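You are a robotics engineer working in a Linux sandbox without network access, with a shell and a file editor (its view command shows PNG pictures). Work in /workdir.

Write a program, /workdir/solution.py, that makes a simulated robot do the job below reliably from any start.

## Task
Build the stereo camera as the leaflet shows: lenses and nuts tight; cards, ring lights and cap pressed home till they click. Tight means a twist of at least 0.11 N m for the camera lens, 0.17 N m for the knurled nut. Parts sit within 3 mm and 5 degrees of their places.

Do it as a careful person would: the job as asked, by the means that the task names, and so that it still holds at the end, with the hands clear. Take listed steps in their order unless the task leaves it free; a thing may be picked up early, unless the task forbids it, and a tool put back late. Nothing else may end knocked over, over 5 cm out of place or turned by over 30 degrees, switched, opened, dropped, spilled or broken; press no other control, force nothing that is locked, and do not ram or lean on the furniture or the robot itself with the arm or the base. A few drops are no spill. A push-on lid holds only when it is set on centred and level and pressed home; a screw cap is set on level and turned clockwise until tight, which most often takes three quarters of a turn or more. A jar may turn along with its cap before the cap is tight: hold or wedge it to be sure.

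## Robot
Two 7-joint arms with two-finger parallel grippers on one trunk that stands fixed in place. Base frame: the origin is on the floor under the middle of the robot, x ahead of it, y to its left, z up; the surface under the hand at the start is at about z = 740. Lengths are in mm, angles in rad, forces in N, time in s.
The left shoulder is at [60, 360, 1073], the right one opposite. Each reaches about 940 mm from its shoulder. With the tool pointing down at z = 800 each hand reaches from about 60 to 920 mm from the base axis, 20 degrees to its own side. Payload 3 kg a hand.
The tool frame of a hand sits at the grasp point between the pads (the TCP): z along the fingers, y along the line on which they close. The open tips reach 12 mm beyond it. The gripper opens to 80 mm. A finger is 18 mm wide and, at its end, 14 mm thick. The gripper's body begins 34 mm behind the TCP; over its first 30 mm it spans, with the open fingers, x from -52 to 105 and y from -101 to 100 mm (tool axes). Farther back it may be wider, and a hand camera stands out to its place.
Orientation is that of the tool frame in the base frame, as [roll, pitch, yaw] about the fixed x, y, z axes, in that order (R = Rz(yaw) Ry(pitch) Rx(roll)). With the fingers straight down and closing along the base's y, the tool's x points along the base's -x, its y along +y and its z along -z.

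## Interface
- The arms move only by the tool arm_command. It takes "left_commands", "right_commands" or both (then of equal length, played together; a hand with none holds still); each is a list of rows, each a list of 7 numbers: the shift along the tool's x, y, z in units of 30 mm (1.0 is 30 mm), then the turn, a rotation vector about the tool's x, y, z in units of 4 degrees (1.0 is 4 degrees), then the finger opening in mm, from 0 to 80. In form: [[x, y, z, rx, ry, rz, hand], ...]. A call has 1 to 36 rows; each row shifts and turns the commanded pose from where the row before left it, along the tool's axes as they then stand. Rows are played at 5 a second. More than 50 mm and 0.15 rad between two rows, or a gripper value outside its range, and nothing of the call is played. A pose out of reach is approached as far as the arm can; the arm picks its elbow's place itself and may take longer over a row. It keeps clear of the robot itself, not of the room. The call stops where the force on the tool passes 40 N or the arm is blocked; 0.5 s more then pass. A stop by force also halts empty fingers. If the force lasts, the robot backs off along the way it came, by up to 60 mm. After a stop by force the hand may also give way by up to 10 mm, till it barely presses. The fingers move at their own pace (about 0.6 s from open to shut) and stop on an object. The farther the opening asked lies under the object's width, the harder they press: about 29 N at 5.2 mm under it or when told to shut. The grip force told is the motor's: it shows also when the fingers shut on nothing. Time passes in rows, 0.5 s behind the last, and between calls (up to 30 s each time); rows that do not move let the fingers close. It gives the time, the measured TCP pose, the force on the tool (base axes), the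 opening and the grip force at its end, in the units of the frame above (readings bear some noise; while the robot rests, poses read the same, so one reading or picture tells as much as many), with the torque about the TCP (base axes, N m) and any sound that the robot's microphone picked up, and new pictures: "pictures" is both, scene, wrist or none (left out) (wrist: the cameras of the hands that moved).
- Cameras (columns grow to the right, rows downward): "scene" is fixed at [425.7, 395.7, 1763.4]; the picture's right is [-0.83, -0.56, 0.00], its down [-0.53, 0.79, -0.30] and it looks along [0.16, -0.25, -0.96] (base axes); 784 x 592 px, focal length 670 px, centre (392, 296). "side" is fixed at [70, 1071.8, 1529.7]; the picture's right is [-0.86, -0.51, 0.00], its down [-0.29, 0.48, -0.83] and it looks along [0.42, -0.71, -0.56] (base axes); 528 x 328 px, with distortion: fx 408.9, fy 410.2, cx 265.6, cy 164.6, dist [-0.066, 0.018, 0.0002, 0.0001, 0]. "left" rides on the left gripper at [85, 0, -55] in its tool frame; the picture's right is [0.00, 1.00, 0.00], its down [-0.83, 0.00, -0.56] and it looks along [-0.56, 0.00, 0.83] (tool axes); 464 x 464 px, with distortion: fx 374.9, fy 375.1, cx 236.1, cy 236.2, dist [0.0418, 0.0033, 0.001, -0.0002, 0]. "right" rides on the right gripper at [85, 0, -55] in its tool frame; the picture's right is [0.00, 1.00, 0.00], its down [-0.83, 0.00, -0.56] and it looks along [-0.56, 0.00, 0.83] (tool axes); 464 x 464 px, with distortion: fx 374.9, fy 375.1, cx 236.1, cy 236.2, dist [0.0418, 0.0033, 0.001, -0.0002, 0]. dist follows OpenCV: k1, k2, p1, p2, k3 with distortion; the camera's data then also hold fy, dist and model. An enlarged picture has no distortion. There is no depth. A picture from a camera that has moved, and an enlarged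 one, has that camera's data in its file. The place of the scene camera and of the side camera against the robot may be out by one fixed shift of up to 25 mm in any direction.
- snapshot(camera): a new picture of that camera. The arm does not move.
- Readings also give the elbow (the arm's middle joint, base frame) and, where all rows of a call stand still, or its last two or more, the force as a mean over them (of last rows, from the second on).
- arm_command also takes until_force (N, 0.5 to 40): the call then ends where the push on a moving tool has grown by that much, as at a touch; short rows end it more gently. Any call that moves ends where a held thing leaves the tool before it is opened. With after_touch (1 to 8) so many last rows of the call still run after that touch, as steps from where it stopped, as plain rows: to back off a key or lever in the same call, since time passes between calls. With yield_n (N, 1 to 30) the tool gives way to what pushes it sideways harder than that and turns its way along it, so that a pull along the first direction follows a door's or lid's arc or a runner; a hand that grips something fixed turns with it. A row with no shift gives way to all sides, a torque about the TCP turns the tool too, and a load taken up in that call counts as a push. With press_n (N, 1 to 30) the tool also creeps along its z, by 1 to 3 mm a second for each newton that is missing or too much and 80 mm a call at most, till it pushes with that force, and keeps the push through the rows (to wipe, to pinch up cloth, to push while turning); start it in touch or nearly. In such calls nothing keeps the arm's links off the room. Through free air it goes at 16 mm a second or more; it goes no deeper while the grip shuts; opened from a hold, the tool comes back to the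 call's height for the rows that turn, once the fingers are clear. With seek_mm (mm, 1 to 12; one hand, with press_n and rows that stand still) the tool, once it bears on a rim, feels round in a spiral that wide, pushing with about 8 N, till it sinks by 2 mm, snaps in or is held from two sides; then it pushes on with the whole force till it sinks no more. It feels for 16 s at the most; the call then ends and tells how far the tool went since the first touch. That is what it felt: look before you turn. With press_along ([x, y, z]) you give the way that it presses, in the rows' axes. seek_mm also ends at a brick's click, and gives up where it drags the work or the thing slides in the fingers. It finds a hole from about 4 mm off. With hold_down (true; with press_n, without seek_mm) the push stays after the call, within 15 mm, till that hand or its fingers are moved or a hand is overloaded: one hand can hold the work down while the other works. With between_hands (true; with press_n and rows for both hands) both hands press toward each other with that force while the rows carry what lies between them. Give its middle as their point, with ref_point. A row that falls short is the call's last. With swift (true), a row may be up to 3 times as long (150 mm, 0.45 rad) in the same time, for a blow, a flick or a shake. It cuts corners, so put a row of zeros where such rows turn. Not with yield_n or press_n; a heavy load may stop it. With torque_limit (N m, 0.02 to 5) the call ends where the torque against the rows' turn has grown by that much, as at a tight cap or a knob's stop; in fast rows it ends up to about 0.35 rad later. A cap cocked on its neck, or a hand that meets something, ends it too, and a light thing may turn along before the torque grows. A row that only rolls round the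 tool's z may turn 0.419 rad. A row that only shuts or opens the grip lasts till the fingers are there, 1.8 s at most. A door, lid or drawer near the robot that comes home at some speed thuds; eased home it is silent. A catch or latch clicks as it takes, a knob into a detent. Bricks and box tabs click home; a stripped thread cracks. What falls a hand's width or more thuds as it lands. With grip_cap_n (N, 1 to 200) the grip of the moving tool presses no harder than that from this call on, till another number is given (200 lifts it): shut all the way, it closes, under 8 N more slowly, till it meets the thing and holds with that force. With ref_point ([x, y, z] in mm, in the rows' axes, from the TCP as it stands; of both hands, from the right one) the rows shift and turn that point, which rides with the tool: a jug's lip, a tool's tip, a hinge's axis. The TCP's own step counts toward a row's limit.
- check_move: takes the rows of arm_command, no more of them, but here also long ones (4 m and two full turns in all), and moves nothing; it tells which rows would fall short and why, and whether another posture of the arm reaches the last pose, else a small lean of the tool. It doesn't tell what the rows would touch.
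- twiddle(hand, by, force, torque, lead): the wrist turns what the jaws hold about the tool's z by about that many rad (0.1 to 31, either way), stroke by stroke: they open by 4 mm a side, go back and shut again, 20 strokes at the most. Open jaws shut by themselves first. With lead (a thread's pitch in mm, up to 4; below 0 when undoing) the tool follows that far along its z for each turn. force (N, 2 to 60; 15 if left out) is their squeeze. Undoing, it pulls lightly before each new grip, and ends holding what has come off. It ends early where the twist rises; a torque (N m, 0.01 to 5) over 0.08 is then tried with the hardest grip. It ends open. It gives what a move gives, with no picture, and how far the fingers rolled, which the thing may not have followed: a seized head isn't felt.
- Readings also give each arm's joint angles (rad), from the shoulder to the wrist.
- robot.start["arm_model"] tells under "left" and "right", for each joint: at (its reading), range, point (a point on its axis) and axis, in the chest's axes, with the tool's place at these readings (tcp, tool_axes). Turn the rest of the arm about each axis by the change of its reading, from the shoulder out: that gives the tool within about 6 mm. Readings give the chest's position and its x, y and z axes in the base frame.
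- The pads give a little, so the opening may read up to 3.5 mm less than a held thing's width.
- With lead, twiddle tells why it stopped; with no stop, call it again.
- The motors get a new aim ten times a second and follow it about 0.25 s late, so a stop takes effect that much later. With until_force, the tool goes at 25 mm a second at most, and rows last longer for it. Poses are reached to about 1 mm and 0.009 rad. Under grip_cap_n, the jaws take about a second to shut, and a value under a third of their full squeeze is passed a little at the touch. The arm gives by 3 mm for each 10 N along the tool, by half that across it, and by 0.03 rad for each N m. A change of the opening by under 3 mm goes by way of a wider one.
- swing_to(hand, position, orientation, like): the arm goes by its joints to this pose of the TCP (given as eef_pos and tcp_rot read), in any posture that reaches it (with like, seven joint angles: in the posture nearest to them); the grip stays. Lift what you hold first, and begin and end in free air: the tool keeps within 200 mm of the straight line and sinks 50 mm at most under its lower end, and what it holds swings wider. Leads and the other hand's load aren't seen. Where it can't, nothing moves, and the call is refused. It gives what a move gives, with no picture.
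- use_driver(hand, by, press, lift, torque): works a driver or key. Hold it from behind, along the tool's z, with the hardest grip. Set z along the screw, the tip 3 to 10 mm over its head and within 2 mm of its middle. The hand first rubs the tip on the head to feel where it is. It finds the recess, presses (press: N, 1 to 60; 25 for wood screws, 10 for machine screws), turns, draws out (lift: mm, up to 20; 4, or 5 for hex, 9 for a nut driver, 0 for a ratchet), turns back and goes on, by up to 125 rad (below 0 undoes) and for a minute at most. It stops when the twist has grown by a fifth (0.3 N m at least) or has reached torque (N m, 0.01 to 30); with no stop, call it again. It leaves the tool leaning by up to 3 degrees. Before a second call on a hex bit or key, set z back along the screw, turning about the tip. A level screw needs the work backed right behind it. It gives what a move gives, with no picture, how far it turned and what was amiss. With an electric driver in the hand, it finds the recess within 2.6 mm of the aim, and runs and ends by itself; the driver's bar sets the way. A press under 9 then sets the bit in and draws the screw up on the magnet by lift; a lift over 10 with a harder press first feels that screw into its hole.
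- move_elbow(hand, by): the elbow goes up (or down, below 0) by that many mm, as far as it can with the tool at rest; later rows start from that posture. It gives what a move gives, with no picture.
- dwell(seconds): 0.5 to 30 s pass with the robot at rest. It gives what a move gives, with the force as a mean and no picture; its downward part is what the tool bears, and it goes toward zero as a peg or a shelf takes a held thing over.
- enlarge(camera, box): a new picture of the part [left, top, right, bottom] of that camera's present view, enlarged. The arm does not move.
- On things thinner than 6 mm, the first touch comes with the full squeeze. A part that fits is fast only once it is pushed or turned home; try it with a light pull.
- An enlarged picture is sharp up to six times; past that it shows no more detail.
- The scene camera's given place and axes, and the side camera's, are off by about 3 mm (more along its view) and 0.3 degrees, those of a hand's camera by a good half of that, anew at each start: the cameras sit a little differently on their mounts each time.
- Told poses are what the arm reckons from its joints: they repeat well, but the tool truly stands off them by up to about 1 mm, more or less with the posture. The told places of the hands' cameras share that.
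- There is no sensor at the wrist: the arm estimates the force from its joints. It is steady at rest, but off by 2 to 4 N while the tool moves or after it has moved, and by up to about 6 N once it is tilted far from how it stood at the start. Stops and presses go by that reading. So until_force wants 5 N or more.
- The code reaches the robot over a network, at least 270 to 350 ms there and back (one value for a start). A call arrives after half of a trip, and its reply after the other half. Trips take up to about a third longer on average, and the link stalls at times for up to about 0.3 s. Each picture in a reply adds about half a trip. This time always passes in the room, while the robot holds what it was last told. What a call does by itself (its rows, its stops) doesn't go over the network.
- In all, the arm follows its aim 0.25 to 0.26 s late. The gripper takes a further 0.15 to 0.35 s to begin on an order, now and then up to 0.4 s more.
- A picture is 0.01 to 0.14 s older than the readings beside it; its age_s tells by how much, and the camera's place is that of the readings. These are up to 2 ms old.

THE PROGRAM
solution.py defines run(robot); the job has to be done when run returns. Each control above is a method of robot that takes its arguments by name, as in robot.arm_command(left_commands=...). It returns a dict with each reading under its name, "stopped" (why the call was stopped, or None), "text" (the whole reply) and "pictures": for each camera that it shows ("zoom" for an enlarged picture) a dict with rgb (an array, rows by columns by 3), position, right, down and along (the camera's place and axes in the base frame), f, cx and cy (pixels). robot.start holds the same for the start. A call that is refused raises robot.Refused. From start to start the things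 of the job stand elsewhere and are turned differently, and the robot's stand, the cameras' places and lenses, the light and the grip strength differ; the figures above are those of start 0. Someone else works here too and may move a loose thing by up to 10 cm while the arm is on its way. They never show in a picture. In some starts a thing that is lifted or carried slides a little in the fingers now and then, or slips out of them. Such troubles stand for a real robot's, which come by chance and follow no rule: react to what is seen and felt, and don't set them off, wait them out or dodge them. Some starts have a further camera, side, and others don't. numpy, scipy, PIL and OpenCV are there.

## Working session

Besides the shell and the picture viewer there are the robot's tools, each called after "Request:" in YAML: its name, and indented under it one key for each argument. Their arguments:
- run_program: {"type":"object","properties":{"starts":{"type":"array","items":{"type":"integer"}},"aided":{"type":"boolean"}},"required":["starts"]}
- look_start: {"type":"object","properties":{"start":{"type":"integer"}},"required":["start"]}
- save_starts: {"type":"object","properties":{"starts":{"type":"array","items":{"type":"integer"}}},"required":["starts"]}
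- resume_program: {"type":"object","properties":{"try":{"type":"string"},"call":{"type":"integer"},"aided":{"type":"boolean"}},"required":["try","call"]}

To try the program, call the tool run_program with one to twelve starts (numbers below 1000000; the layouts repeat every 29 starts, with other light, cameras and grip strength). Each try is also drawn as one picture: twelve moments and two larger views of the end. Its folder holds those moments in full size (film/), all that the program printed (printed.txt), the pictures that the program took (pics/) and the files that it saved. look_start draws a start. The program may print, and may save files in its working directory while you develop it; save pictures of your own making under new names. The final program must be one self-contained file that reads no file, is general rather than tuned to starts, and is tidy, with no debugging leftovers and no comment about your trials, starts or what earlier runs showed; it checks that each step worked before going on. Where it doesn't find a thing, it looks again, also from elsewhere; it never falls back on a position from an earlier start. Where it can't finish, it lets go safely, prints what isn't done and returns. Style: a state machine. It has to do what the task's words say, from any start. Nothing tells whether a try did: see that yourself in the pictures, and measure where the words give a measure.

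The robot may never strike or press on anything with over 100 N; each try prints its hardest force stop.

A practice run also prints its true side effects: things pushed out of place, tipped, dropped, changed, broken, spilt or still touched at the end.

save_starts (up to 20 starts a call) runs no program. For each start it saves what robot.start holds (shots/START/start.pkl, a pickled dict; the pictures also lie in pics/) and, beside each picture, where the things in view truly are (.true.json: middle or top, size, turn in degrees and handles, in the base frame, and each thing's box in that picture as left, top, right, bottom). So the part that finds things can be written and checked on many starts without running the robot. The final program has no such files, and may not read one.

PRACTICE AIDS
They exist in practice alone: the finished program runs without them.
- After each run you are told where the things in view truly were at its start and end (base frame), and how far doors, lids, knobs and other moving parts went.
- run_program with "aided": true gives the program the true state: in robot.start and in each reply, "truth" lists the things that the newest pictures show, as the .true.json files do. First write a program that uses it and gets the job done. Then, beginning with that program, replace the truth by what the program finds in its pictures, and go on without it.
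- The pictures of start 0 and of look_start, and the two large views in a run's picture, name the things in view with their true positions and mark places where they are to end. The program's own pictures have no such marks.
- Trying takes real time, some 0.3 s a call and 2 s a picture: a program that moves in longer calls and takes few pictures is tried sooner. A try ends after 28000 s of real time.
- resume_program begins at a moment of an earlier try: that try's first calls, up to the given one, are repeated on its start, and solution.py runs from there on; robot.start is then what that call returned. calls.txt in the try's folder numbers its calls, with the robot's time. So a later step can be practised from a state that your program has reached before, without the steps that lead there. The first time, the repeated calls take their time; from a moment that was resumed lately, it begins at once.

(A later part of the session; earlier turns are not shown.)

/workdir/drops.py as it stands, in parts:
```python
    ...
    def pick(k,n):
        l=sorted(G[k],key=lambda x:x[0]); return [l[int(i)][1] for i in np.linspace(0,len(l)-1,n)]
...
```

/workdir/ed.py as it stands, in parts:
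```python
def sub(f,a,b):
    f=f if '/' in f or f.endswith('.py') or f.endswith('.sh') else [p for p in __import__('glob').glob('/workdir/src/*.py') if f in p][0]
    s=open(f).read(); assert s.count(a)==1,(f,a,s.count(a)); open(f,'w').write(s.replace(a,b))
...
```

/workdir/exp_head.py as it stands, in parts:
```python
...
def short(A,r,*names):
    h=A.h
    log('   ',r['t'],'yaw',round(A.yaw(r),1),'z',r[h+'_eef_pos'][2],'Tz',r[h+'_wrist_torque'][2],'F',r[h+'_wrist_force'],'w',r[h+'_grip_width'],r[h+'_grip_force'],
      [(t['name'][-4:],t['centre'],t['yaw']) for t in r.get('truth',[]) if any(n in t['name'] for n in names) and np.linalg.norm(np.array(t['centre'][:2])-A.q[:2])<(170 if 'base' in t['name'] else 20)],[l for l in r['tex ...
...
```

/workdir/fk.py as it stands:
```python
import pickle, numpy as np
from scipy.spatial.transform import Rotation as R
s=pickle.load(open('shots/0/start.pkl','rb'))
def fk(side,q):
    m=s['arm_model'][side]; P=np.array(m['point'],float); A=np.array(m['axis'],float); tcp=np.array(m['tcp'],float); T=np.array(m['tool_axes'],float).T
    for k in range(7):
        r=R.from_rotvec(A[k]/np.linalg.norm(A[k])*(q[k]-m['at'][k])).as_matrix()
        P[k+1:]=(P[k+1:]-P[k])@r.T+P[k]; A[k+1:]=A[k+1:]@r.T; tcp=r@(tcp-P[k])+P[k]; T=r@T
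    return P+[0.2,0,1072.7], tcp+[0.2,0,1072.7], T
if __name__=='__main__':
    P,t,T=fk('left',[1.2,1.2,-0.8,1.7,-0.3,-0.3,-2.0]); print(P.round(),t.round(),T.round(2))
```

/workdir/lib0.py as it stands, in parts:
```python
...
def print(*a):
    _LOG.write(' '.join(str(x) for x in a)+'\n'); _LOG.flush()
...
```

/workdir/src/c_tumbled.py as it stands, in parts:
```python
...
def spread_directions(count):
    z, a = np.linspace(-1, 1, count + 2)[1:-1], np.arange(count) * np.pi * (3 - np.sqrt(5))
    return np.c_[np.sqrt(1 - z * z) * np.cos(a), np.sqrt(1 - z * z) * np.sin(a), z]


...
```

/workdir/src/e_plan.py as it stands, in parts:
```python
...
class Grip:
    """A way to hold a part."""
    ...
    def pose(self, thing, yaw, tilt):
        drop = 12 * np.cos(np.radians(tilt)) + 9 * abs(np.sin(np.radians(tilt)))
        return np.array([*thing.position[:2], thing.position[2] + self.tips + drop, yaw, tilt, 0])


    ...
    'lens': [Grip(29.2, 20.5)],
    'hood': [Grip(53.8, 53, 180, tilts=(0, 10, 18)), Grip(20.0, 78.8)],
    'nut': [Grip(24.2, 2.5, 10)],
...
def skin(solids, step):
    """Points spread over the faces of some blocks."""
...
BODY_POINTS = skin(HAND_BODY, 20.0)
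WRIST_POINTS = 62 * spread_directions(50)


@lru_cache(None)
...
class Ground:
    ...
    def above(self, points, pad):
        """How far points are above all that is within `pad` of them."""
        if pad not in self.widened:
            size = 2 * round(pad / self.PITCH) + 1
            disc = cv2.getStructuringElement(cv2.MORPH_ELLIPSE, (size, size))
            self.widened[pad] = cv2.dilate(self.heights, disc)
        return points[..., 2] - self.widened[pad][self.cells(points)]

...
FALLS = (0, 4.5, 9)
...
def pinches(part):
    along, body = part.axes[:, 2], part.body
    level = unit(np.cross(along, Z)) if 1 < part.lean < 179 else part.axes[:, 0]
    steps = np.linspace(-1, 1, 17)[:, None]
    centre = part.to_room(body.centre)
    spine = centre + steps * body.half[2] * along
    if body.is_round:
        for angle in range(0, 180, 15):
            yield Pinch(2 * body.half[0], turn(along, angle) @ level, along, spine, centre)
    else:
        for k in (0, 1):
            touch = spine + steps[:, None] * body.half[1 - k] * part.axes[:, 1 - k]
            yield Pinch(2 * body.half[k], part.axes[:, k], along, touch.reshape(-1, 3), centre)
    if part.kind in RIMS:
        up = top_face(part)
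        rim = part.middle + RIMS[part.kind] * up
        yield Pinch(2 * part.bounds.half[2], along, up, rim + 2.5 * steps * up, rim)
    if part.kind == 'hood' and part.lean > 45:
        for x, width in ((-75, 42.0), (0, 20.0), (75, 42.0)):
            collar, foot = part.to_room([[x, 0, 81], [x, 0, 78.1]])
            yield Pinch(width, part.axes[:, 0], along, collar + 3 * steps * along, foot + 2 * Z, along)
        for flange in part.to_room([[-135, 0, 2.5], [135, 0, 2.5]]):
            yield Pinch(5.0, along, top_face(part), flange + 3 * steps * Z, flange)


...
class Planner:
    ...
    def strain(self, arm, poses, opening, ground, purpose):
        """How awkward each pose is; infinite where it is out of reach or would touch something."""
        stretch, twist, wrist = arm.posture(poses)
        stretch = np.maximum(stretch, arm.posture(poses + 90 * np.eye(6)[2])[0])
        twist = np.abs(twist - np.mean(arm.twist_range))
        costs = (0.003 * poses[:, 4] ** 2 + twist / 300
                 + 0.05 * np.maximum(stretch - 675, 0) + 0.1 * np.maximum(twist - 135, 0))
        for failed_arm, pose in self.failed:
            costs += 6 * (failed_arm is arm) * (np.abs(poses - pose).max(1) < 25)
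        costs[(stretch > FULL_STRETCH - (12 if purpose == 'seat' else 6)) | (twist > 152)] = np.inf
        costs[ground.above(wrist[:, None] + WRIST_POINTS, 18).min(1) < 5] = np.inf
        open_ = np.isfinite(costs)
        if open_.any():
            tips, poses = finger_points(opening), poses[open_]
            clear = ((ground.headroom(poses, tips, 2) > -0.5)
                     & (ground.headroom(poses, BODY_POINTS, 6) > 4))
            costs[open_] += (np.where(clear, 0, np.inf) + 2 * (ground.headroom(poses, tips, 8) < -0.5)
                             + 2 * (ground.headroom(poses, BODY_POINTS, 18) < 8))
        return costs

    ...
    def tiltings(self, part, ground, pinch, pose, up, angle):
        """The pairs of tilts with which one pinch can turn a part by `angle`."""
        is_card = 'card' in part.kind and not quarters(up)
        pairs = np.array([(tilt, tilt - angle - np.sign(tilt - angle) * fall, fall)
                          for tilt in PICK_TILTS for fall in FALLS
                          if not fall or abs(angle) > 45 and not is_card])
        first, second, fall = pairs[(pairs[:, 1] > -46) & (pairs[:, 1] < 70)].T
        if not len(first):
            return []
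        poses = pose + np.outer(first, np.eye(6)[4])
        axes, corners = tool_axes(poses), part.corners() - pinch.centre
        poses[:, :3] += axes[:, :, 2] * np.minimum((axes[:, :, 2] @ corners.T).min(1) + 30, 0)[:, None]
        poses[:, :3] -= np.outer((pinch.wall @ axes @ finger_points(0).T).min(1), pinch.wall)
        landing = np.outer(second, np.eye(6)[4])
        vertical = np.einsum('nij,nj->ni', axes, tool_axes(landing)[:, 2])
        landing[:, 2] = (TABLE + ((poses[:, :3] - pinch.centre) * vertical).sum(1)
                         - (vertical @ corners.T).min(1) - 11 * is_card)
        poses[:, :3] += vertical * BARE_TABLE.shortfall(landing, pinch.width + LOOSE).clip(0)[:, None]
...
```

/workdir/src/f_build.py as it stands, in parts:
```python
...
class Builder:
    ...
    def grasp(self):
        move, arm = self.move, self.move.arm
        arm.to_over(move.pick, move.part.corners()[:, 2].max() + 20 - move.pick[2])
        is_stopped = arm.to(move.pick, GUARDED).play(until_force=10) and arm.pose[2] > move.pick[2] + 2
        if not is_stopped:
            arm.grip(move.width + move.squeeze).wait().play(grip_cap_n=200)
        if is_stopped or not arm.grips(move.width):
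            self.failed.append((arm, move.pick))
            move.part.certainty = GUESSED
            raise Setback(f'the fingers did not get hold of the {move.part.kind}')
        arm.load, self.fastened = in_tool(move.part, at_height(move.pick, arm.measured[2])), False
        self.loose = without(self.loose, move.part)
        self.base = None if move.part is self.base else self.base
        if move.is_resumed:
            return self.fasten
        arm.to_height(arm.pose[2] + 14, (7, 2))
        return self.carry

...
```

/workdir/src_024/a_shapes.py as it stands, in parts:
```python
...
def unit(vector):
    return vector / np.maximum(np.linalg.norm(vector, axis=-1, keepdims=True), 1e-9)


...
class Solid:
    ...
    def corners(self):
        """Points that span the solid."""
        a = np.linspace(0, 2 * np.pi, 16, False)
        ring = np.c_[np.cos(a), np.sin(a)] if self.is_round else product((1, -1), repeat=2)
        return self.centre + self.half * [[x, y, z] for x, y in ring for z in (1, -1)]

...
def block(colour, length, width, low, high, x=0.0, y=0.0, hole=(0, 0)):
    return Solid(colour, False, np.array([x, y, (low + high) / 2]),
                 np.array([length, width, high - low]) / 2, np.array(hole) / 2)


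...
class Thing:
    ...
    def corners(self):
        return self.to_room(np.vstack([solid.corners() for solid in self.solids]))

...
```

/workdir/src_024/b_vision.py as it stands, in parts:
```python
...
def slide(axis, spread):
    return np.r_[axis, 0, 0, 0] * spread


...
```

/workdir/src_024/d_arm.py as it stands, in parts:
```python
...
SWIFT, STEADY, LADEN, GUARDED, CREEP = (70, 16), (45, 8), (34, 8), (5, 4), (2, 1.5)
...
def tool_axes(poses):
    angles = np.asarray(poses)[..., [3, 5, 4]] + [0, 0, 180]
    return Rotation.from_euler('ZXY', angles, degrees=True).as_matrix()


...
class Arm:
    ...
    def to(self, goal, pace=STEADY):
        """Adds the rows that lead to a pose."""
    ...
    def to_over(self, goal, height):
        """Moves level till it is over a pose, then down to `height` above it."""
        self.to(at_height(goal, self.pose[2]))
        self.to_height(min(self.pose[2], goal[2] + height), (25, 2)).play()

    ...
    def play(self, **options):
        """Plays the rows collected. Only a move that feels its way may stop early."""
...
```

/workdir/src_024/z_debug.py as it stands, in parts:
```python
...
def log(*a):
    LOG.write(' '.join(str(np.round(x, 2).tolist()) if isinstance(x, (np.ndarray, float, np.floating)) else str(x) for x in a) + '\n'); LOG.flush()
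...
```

```bash
cd /workdir && export OMP_NUM_THREADS=1 && cat > t15.py <<'E'
import re,glob,numpy as np
from fk import *
rows=[]
for f in sorted(glob.glob('runs/0[12]*_start*/log.txt')):
    if int(f[5:8])<19: continue
    for l in open(f):
        m=re.match(r'   \. (\d+) ([\d.]+) ([lr]) .*? q \[(.*?)\]',l)
        if not m: continue
        q=np.array(m.group(4).split(','),float); side='left' if m.group(3)=='l' else 'right'
        rows.append((f,m.group(1),side,q))
print(len(rows))
seen={}
for f,c,side,q in rows:
    k=(side,tuple(q))
    if k in seen: continue
    P,t,T=fk(side,q); seen[k]=(P[4,2],f,c,side,q,t,np.degrees(np.arccos(-T[2,2])),P[3])
v=sorted(seen.values(),key=lambda x:x[0])
last=set()
for x in v[:120]:
    if (x[1],int(x[2])//8) in last: continue
    last.add((x[1],int(x[2])//8)); print(round(x[0]),x[1][5:-8],x[2],x[3],x[4].tolist(),x[5].round(),round(x[6]),x[7].round())
print('q6<0.2')
last=set()
for x in sorted(v,key=lambda x:x[4][5]):
    if x[4][5]>0.15: break
    if (x[1],int(x[2])//12) in last: continue
    last.add((x[1],int(x[2])//12)); print(round(x[0]),x[1][5:-8],x[2],x[3],x[4].tolist(),x[5].round(),round(x[6]))
E
python t15.py | cut -c1-150 | head -110
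```

```text
10717
857 019_start9 160 left [0.1, 1.4, -0.2, 0.9, 0.3, 0.4, -0.0] [899. 377. 711.] 26 [ 385.  344. 1047.]
867 019_start1 167 left [-0.5, 0.8, 0.1, 2.2, -1.0, -0.5, 0.2] [618. 427. 753.] 37 [ 313.  489. 1234.]
867 019_start1 168 left [-0.5, 0.8, 0.1, 2.2, -0.9, -0.5, 0.2] [627. 442. 755.] 37 [ 313.  489. 1234.]
876 024_start8 344 left [-0.1, 1.2, 0.8, 1.8, -1.6, 0.1, 0.4] [ 508. -135.  767.] 39 [ 380.  333. 1134.]
877 024_start14 321 left [0.1, 1.4, 0.4, 0.9, -0.6, 0.4, -2.8] [864.  80. 741.] 30 [ 380.  296. 1052.]
877 024_start10 212 right [0.8, 1.4, 0.4, 0.9, -0.4, 0.5, -0.1] [488. 359. 724.] 24 [ 263. -105. 1052.]
878 026_start0 381 left [0.2, 0.9, 0.2, 1.9, 0.8, -0.2, -0.8] [692. 186. 722.] 28 [ 349.  285. 1206.]
882 024_start8 364 right [-0.8, 1.0, 0.8, 2.5, -0.9, -0.1, -1.2] [ 472. -133.  769.] 42 [ 310. -532. 1195.]
882 024_start9 311 right [0.4, 0.8, 0.1, 2.1, 0.0, -0.1, -0.2] [592. -61. 718.] 20 [ 318. -242. 1234.]
886 019_start3 224 right [0.1, 0.7, 0.2, 2.4, 0.1, -0.6, -0.3] [ 599. -200.  773.] 37 [ 323. -317. 1262.]
887 019_start1 347 right [0.3, 0.9, 0.3, 1.9, 0.1, 0.0, -0.6] [613.  18. 727.] 25 [ 336. -249. 1207.]
889 019_start2 261 right [-0.1, 1.0, 0.5, 1.8, -0.6, 0.2, -0.2] [666. -62. 727.] 22 [ 368. -351. 1183.]
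890 024_start16 234 right [0.7, 1.3, 0.2, 1.0, -0.7, 0.6, 0.9] [624. 225. 717.] 23 [ 299. -137. 1079.]
890 024_start14 226 left [0.0, 1.2, 0.2, 1.2, 0.0, 0.4, -0.5] [853. 237. 729.] 23 [ 384.  344. 1112.]
891 026_start8 157 left [1.2, 1.2, -0.8, 1.7, -0.3, -0.3, -2.0] [696. -48. 782.] 50 [ 230.   87. 1134.]
893 026_start8 37 left [0.2, 0.9, 0.0, 1.8, 0.5, -0.2, -0.5] [776. 277. 773.] 36 [ 353.  301. 1205.]
897 024_start8 343 left [-0.2, 1.2, 0.9, 1.9, -1.6, 0.1, 0.3] [ 486. -136.  802.] 43 [ 380.  359. 1139.]
898 019_start15 437 left [-0.6, 1.0, 0.7, 2.0, -0.8, 0.2, -0.5] [661. 210. 744.] 26 [ 338.  486. 1190.]
899 019_start4 196 left [-0.2, 1.3, 0.3, 1.0, -0.3, 0.5, -0.1] [890. 366. 741.] 22 [ 384.  401. 1081.]
901 019_start1 295 left [-0.4, 0.8, 0.1, 2.0, 0.3, -0.0, -0.5] [665. 569. 733.] 20 [ 325.  463. 1234.]
901 019_start1 296 left [-0.4, 0.8, 0.1, 2.0, 0.3, -0.1, -0.5] [677. 581. 748.] 25 [ 325.  463. 1234.]
901 019_start15 269 right [0.6, 0.8, 0.1, 2.0, -0.5, -0.1, 0.3] [521. 100. 752.] 26 [ 290. -193. 1234.]
901 019_start3 342 right [0.5, 0.8, 0.1, 2.0, -0.6, -0.1, 0.3] [555.  57. 751.] 26 [ 305. -217. 1234.]
901 019_start3 345 right [0.5, 0.8, 0.1, 2.0, -0.5, -0.1, 0.3] [564.  52. 752.] 26 [ 305. -217. 1234.]
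901 019_start3 353 right [0.5, 0.8, 0.1, 2.0, -0.5, -0.0, 0.3] [558.  38. 736.] 20 [ 305. -217. 1234.]
903 024_start18 422 right [-0.2, 1.4, 0.8, 1.1, -1.0, 0.9, 0.1] [ 792. -141.  706.] 6 [ 387. -366. 1070.]
903 024_start18 249 right [-0.2, 0.7, 0.5, 2.5, -0.2, -0.3, -0.7] [ 506. -133.  749.] 27 [ 322. -373. 1268.]
904 024_start16 243 right [-0.1, 1.1, 0.6, 1.6, -0.6, 0.3, -0.3] [709. -21. 751.] 25 [ 376. -345. 1155.]
904 024_start16 253 right [-0.1, 1.1, 0.6, 1.6, -0.6, 0.3, -0.4] [709. -21. 751.] 25 [ 376. -345. 1155.]
905 024_start18 321 right [-0.2, 0.7, 0.3, 2.3, -0.6, -0.2, -0.1] [ 596. -208.  756.] 26 [ 324. -389. 1264.]
906 019_start15 307 left [-0.2, 0.8, 0.2, 2.0, 0.5, -0.0, -0.8] [696. 392. 734.] 22 [ 341.  400. 1235.]
906 019_start8 185 left [-0.3, 0.8, 0.2, 2.0, 0.0, -0.0, -0.4] [706. 416. 744.] 22 [ 335.  428. 1235.]
906 024_start15 260 left [-0.2, 0.8, 0.2, 2.0, 0.5, -0.1, -0.8] [708. 404. 748.] 26 [ 341.  400. 1235.]
906 019_start0 257 right [0.3, 0.8, 0.2, 2.0, -1.1, -0.0, 0.6] [550.  11. 739.] 22 [ 326. -261. 1235.]
906 019_start9 382 right [0.5, 0.8, 0.2, 2.0, 0.8, -0.1, -1.0] [584.  -7. 738.] 24 [ 301. -210. 1235.]
906 024_start14 185 right [0.3, 0.8, 0.2, 2.0, 0.0, -0.1, -0.3] [640. -37. 760.] 27 [ 326. -261. 1235.]
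906 019_start0 196 right [0.1, 0.8, 0.4, 2.1, 0.5, -0.1, -1.0] [608. -89. 736.] 25 [ 335. -300. 1238.]
906 019_start11 212 left [-0.4, 0.8, 0.6, 2.3, 0.1, 0.0, -1.2] [570. 193. 726.] 25 [ 331.  424. 1244.]
908 024_start13 204 left [0.1, 0.6, 0.1, 2.5, -0.2, -0.3, -0.1] [538. 223. 744.] 20 [ 304.  327. 1287.]
908 019_start4 201 left [0.5, 0.7, 0.0, 2.2, -0.5, -0.2, 0.3] [550.  23. 755.] 25 [ 294.  232. 1261.]
908 019_start4 209 right [0.6, 0.7, 0.0, 2.2, -0.3, -0.2, 0.2] [535.  11. 757.] 25 [ 280. -209. 1261.]
909 026_start17 169 right [1.2, 1.2, -0.8, 1.6, -0.2, 0.3, -1.6] [721. -25. 766.] 46 [ 230.  -88. 1134.]
909 019_start8 235 right [0.6, 0.9, 0.3, 1.8, -0.1, 0.1, -0.4] [492. 194. 753.] 24 [ 291. -172. 1207.]
909 024_start8 224 right [0.5, 0.9, 0.3, 1.8, -0.1, 0.1, -0.4] [545. 148. 753.] 24 [ 309. -196. 1207.]
909 024_start14 207 right [-0.3, 1.2, 0.9, 1.8, -0.7, 0.6, -1.1] [569.  24. 739.] 27 [ 378. -391. 1139.]
910 024_start16 185 left [-0.3, 0.7, 0.1, 2.2, 0.2, -0.2, -0.3] [649. 499. 758.] 25 [ 317.  431. 1262.]
910 024_start8 209 left [-0.1, 1.0, 0.6, 1.8, -0.7, 0.2, -0.2] [648.  -1. 760.] 26 [ 366.  344. 1186.]
910 019_start11 230 left [-0.4, 1.0, 0.6, 1.8, -0.6, 0.3, -0.4] [715. 198. 744.] 21 [ 357.  435. 1186.]
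910 026_start0 38 left [0.7, 1.0, -0.6, 1.8, -0.3, -0.0, 1.1] [764. 253. 763.] 37 [ 322.  201. 1186.]
911 024_start13 192 left [0.1, 0.6, 0.2, 2.5, -0.2, -0.3, -0.2] [523. 166. 751.] 22 [ 303.  319. 1288.]
911 019_start11 260 right [-0.1, 1.0, 0.5, 1.7, -0.4, 0.2, -0.4] [722. -75. 760.] 26 [ 368. -351. 1183.]
913 019_start12 494 left [-0.6, 0.7, 0.5, 2.4, -0.8, -0.1, -0.2] [560. 276. 758.] 24 [ 296.  474. 1268.]
913 019_start12 577 left [-0.6, 0.7, 0.5, 2.4, -0.5, -0.1, -0.5] [574. 304. 752.] 23 [ 296.  474. 1268.]
913 019_start12 602 left [-0.6, 0.7, 0.5, 2.4, -0.7, -0.1, -0.3] [565. 285. 756.] 24 [ 296.  474. 1268.]
913 019_start12 614 left [-0.6, 0.7, 0.5, 2.4, -0.9, -0.1, -0.2] [553. 267. 759.] 24 [ 296.  474. 1268.]
913 024_start8 237 right [-0.5, 0.7, 0.5, 2.4, -0.1, -0.1, -0.7] [ 574. -294.  740.] 22 [ 306. -449. 1268.]
913 019_start3 222 right [-0.1, 0.7, 0.5, 2.4, 0.3, -0.6, -0.5] [ 596. -165.  799.] 39 [ 322. -347. 1268.]
913 019_start8 249 right [-0.6, 0.7, 0.5, 2.4, -0.5, -0.1, -0.5] [ 574. -304.  752.] 23 [ 296. -474. 1268.]
913 024_start5 253 left [-0.4, 1.2, 0.4, 1.2, -0.4, 0.4, -0.4] [872. 441. 763.] 25 [ 369.  456. 1116.]
913 026_start1 114 left [0.1, 1.2, 0.4, 1.2, 0.7, 0.7, 1.3] [757.   4. 752.] 47 [ 377.  296. 1116.]
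913 019_start9 117 left [0.3, 1.2, -0.4, 1.2, 0.0, 0.7, 1.3] [824. 383. 726.] 22 [ 377.  295. 1116.]
913 019_start11 244 right [0.6, 1.2, 0.4, 1.2, -0.1, 0.5, -0.6] [552. 270. 748.] 24 [ 308. -152. 1116.]
913 024_start7 471 right [-0.1, 1.2, 0.4, 1.2, -0.7, 0.8, -2.0] [ 801. -241.  711.] 8 [ 384. -360. 1116.]
913 019_start1 318 left [-1.0, 0.8, 0.7, 2.4, -0.9, 0.0, -0.4] [561. 348. 766.] 28 [ 251.  559. 1248.]
914 024_start18 315 right [-0.2, 0.7, 0.4, 2.3, -0.1, -0.2, -0.6] [ 614. -203.  763.] 27 [ 323. -381. 1265.]
914 024_start10 220 right [-0.1, 0.7, 0.4, 2.3, -0.1, -0.1, -0.6] [ 579. -150.  748.] 22 [ 324. -354. 1265.]
914 024_start9 278 left [-0.6, 1.0, 0.7, 1.9, -0.7, 0.3, -0.4] [697. 244. 752.] 23 [ 338.  486. 1190.]
914 024_start9 286 left [-0.6, 1.0, 0.7, 1.9, -0.8, 0.3, -0.4] [696. 242. 753.] 22 [ 338.  486. 1190.]
914 019_start9 332 left [-0.3, 0.8, 0.3, 2.0, 0.3, 0.0, -0.9] [708. 373. 749.] 24 [ 336.  420. 1236.]
914 024_start9 258 left [-0.2, 0.8, 0.3, 2.0, 0.0, -0.1, -0.4] [725. 287. 772.] 29 [ 341.  392. 1236.]
914 024_start14 198 right [0.2, 0.8, 0.3, 2.0, -0.3, -0.0, -0.2] [615. -14. 760.] 24 [ 331. -280. 1236.]
914 024_start19 205 right [0.2, 0.8, 0.3, 2.0, -0.1, 0.0, -0.4] [625. -29. 758.] 24 [ 331. -280. 1236.]
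915 019_start15 356 left [-0.5, 0.9, 0.6, 2.0, -0.8, 0.2, -0.2] [668. 225. 752.] 21 [ 337.  458. 1216.]
915 019_start15 369 left [-0.5, 0.9, 0.6, 2.0, -0.8, 0.1, -0.3] [682. 217. 768.] 27 [ 337.  458. 1216.]
915 019_start2 202 left [-0.5, 0.9, 0.6, 2.0, -0.7, 0.2, -0.4] [671. 228. 752.] 21 [ 337.  458. 1216.]
915 024_start15 286 left [-0.5, 0.9, 0.6, 2.0, -0.4, 0.2, -0.7] [677. 240. 749.] 23 [ 337.  458. 1216.]
915 024_start16 205 left [-0.6, 0.9, 0.6, 2.0, -0.7, 0.1, -0.3] [696. 285. 767.] 27 [ 326.  485. 1216.]
915 024_start16 211 left [-0.6, 0.9, 0.6, 2.0, -0.7, 0.2, -0.3] [681. 290. 752.] 21 [ 326.  485. 1216.]
915 024_start16 223 left [-0.6, 0.9, 0.6, 2.0, -0.8, 0.2, -0.3] [679. 286. 752.] 21 [ 326.  485. 1216.]
916 019_start8 224 left [0.0, 0.9, 0.5, 1.9, -0.7, 0.1, -0.0] [620. -10. 768.] 26 [ 353.  320. 1212.]
916 026_start17 39 left [0.1, 1.1, 0.4, 1.4, -2.5, 0.2, -1.0] [718.   7. 743.] 48 [ 372.  296. 1148.]
916 019_start1 368 right [0.1, 0.9, 0.5, 1.9, -0.6, 0.1, -0.1] [586.  60. 767.] 26 [ 347. -291. 1212.]
916 019_start4 221 right [-0.2, 0.9, 0.5, 1.9, -0.6, 0.1, -0.2] [ 687. -114.  767.] 26 [ 355. -379. 1212.]
916 019_start1 367 right [0.2, 0.9, 0.5, 1.9, -0.6, 0.1, -0.1] [541. 111. 767.] 26 [ 339. -263. 1212.]
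916 024_start9 106 right [0.7, 1.0, -0.0, 1.5, -2.2, 0.3, -0.8] [606. 124. 728.] 49 [ 298. -160. 1174.]
916 019_start0 121 left [-0.2, 1.2, -0.0, 1.1, 0.1, 0.8, -0.7] [809. 503. 713.] 5 [ 378.  424. 1110.]
916 024_start9 353 left [0.7, 1.2, 0.0, 1.1, -0.0, 0.7, -0.1] [ 658. -144.  723.] 8 [ 308.  151. 1110.]
916 019_start12 890 left [-0.3, 0.6, 0.3, 2.5, -0.4, -0.3, -0.2] [558. 275. 765.] 25 [ 300.  409. 1289.]
q6<0.2
886 019_start3 224 right [0.1, 0.7, 0.2, 2.4, 0.1, -0.6, -0.3] [ 599. -200.  773.] 37
867 019_start1 167 left [-0.5, 0.8, 0.1, 2.2, -1.0, -0.5, 0.2] [618. 427. 753.] 37
867 019_start1 168 left [-0.5, 0.8, 0.1, 2.2, -0.9, -0.5, 0.2] [627. 442. 755.] 37
952 026_start17 228 left [0.9, 1.1, -0.7, 1.5, -1.0, -0.5, -1.6] [719. -39. 824.] 48
929 024_start18 301 right [0.3, 0.6, 0.3, 2.4, 0.4, -0.4, -0.5] [544. -82. 790.] 30
944 024_start13 180 left [-0.1, 0.6, 0.6, 2.5, 0.5, -0.4, -0.9] [529. 139. 789.] 28
952 026_start17 227 left [0.9, 1.1, -0.7, 1.5, -1.1, -0.4, -1.6] [722. -19. 805.] 45
891 026_start8 157 left [1.2, 1.2, -0.8, 1.7, -0.3, -0.3, -2.0] [696. -48. 782.] 50
903 024_start18 249 right [-0.2, 0.7, 0.5, 2.5, -0.2, -0.3, -0.7] [ 506. -133.  749.] 27
908 024_start13 204 left [0.1, 0.6, 0.1, 2.5, -0.2, -0.3, -0.1] [538. 223. 744.] 20
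908 024_start13 200 left [0.2, 0.6, 0.1, 2.5, -0.3, -0.3, -0.1] [515. 164. 745.] 21
916 019_start12 890 left [-0.3, 0.6, 0.3, 2.5, -0.4, -0.3, -0.2] [558. 275. 765.] 25
919 019_start12 877 left [-0.2, 0.6, 0.1, 2.4, -0.7, -0.3, 0.1] [587. 311. 771.] 26
920 024_start15 137 right [-0.4, 0.8, 0.6, 2.2, 0.5, -0.3, -1.0] [ 659. -274.  767.] 32
944 024_start13 179 left [-0.1, 0.6, 0.6, 2.5, 0.6, -0.3, -0.9] [511. 146. 771.] 23
968 019_start12 240 left [-0.7, 0.8, 0.9, 2.3, 1.4, -0.3, -2.1] [552. 308. 757.] 24
968 019_start12 252 left [-0.7, 0.8, 0.9, 2.3, 1.3, -0.3, -2.1] [565. 307. 762.] 25
968 019_start12 228 left [-0.6, 0.8, 0.9, 2.3, 1.4, -0.3, -2.2] [544. 259. 757.] 24
968 020_start12 28 left [-0.6, 0.8, 0.9, 2.3, 1.5, -0.3, -2.2] [530. 260. 752.] 23
968 020_start12 56 left [-0.6, 0.8, 0.9, 2.3, 1.3, -0.3, -2.1] [558. 257. 762.] 25Exception ignored on flushing sys.stdout:
BrokenPipeError: [Errno 32] Broken pipe
```

```bash
cd /workdir && export OMP_NUM_THREADS=1 && cat ed.py && python - <<'E'
from ed import *
f='src/e_plan.py'
sub(f,"Grip(20.0, 78.8)","Grip(21.8, 78.8)")
sub(f,"((-75, 42.0), (0, 20.0), (75, 42.0))","((-75, 41.8), (0, 22.0), (75, 41.8))")
sub(f,"""        pairs = np.array([(tilt, tilt - angle - np.sign(tilt - angle) * fall, fall)
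                          for tilt in PICK_TILTS for fall in FALLS
                          if not fall or abs(angle) > 45 and not is_card])
        first, second, fall = pairs[(pairs[:, 1] > -46) & (pairs[:, 1] < 70)].T
        if not len(first):
            return []
""","""        if any(pinch.wall):     # the part may swivel till the wall meets the fingertips
            pairs = [(tilt, 45 - abs(tilt) / 2) for tilt in PICK_TILTS
                     if abs(tilt) >= 30 and abs(angle) > 45]
        else:
            pairs = product(PICK_TILTS, FALLS if abs(angle) > 45 and not is_card else [0])
        triples = [(tilt, tilt - angle - np.sign(tilt - angle) * fall, fall) for tilt, fall in pairs]
        triples = [triple for triple in triples if -46 < triple[1] < 70]
        if not triples:
            return []
        first, second, fall = np.transpose(triples)
""")
sub(f,"""WRIST_POINTS = 62 * spread_directions(50)
""","""WRIST_POINTS = 62 * spread_directions(50)
WRIST_SWEEP = skin([block('hand', 240, 240, -141, -140)], 40.0)     # if it may hang to either side
""")
sub(f,"""        open_ = np.isfinite(costs)
""","""        along = tool_axes(poses)[:, :, 2]
        is_straight = (along[:, :2] * unit(poses[:, :2] - arm.shoulder[:2])).sum(1) > 0.58
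        flange = (poses[:, :3] - 207 * along)[is_straight]
        costs[is_straight] += 12 * (ground.above(flange[:, None] + WRIST_SWEEP, 18).min(1) < 0)
        open_ = np.isfinite(costs)
""")
f='src/f_build.py'
sub(f,"""        arm.to_over(move.pick, move.part.corners()[:, 2].max() + 20 - move.pick[2])
        is_stopped = arm.to(move.pick, GUARDED).play(until_force=10) and arm.pose[2] > move.pick[2] + 2
""","""        short = move.pick - slide(tool_axes(move.pick)[:, 2], 7 * move.part.is_long)
        arm.to_over(short, move.part.corners()[:, 2].max() + 20 - short[2])
        arm.to(short, GUARDED).to(move.pick, GUARDED)
        is_stopped = arm.play(until_force=10) and arm.pose[2] > move.pick[2] + 2
""")
E
grep -n "def slide" -A3 src/b_vision.py; cat t13.py | head -40
```

```text
def sub(f,a,b):
    f=f if '/' in f or f.endswith('.py') or f.endswith('.sh') else [p for p in __import__('glob').glob('/workdir/src/*.py') if f in p][0]
    s=open(f).read(); assert s.count(a)==1,(f,a,s.count(a)); open(f,'w').write(s.replace(a,b))
def between(f,a,b,new):
    f=[p for p in __import__('glob').glob('/workdir/src/*.py') if f in p][0]
    s=open(f).read(); i=s.index(a); j=s.index(b,i) if b else len(s); open(f,'w').write(s[:i]+new+s[j:])
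146:def slide(axis, spread):
147-    return np.r_[axis, 0, 0, 0] * spread
148-
149-
"""planner test: a part of each kind in each attitude at random places"""
from t5 import *
def one(s):
    rng=np.random.default_rng(s); st=pickle.load(open('/workdir/shots/0/start.pkl','rb')); arms=[Arm(Fake(st),h) for h in ('left','right')]
    T=layout(s); base=[t for t in T if t.kind=='base'][0]; hood=[t for t in T if t.kind=='hood'][0]
    fixed=[standing('holder',*np.mean([t.position[:2] for t in T if 'card' in t.kind],0),90),leaflet_board(*LEAF.get(s,((max(915,hood.position[0]+85,*[t.position[0]+75 for t in T if abs(t.position[1]-hood.position[1])<230]),hood.position[1]),0)),420)]
    top=(GRID[...,0]>min(t.position[0] for t in T)-30)&(GRID[...,1]>-520)&(GRID[...,1]<760)
    for n in [7]*int(sys.argv[1]):
        loose=[t for t in T if t is not base]; mounted=[]
        for k,step in enumerate(STEPS[:n+1]):
            p=[t for t in loose if t.kind==step[0]][0]; loose.remove(p)
            if k<n: mounted.append(nominal_seat(base,step))
        seat=nominal_seat(base,STEPS[n]); G=Ground(loose+[base]+mounted+fixed); up=[X,Y,-Z][rng.integers(3)] if p.kind not in('hood','filter') else Y
        while 1:
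            f=rng.random(); xy=p.position[:2]*f+(1-f)*seat.position[:2]+rng.normal(size=2)*50
            q=standing(p.kind,*xy,rng.uniform(0,360)); q=resting(q,q.axes@up)
            if G.above(q.outline(3)*[1,1,0]+[0,0,740.5],2).min()>0 and xy[0]>top.any(1).argmax()*4+350: break
        loose.append(q); out=[]; t0=time.time()
        for k in range(6):
            m=Planner(arms,loose,[base]+mounted+fixed,top,[]).next_move(base,seat,False)
            if m is None:
                P=Planner(arms,loose,[base]+mounted+fixed,top,[]); h=loose[-1]; tt=P.turnings(h,Ground(without(loose+P.others,h))); out.append('FAIL collar %s up %s leaf %d turnings %s'%(h.to_room([0,0,81]).round(),h.axes[:2,2].round(1),fixed[1].distance(h.to_room([[0,0,81]]))[0],[(t.arm.side[0],int(t.pick[4]),int(t.tilt),quarters(t.up)) for t in tt][:6])); break
            out.append('%s:%s w%d t%d>%d r%d d%d q%d%s'%(m.arm.side[0],m.part.kind[:4],m.width,m.pick[4],m.place[4],m.pick[5],np.linalg.norm((m.place-m.pick)[:2]),quarters(m.target.axes[2]),' STEP' if m.is_step else ''))
            if m.is_step: break
            loose.remove(m.part); loose.append(m.target)
        print(s,p.kind,up.astype(int),xy.round(),'%.0fs'%(time.time()-t0),' | '.join(out),flush=True)
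if __name__=='__main__':
    import multiprocessing as mp
    mp.Pool(2).map(one,list(map(int,sys.argv[2:])),1)
```

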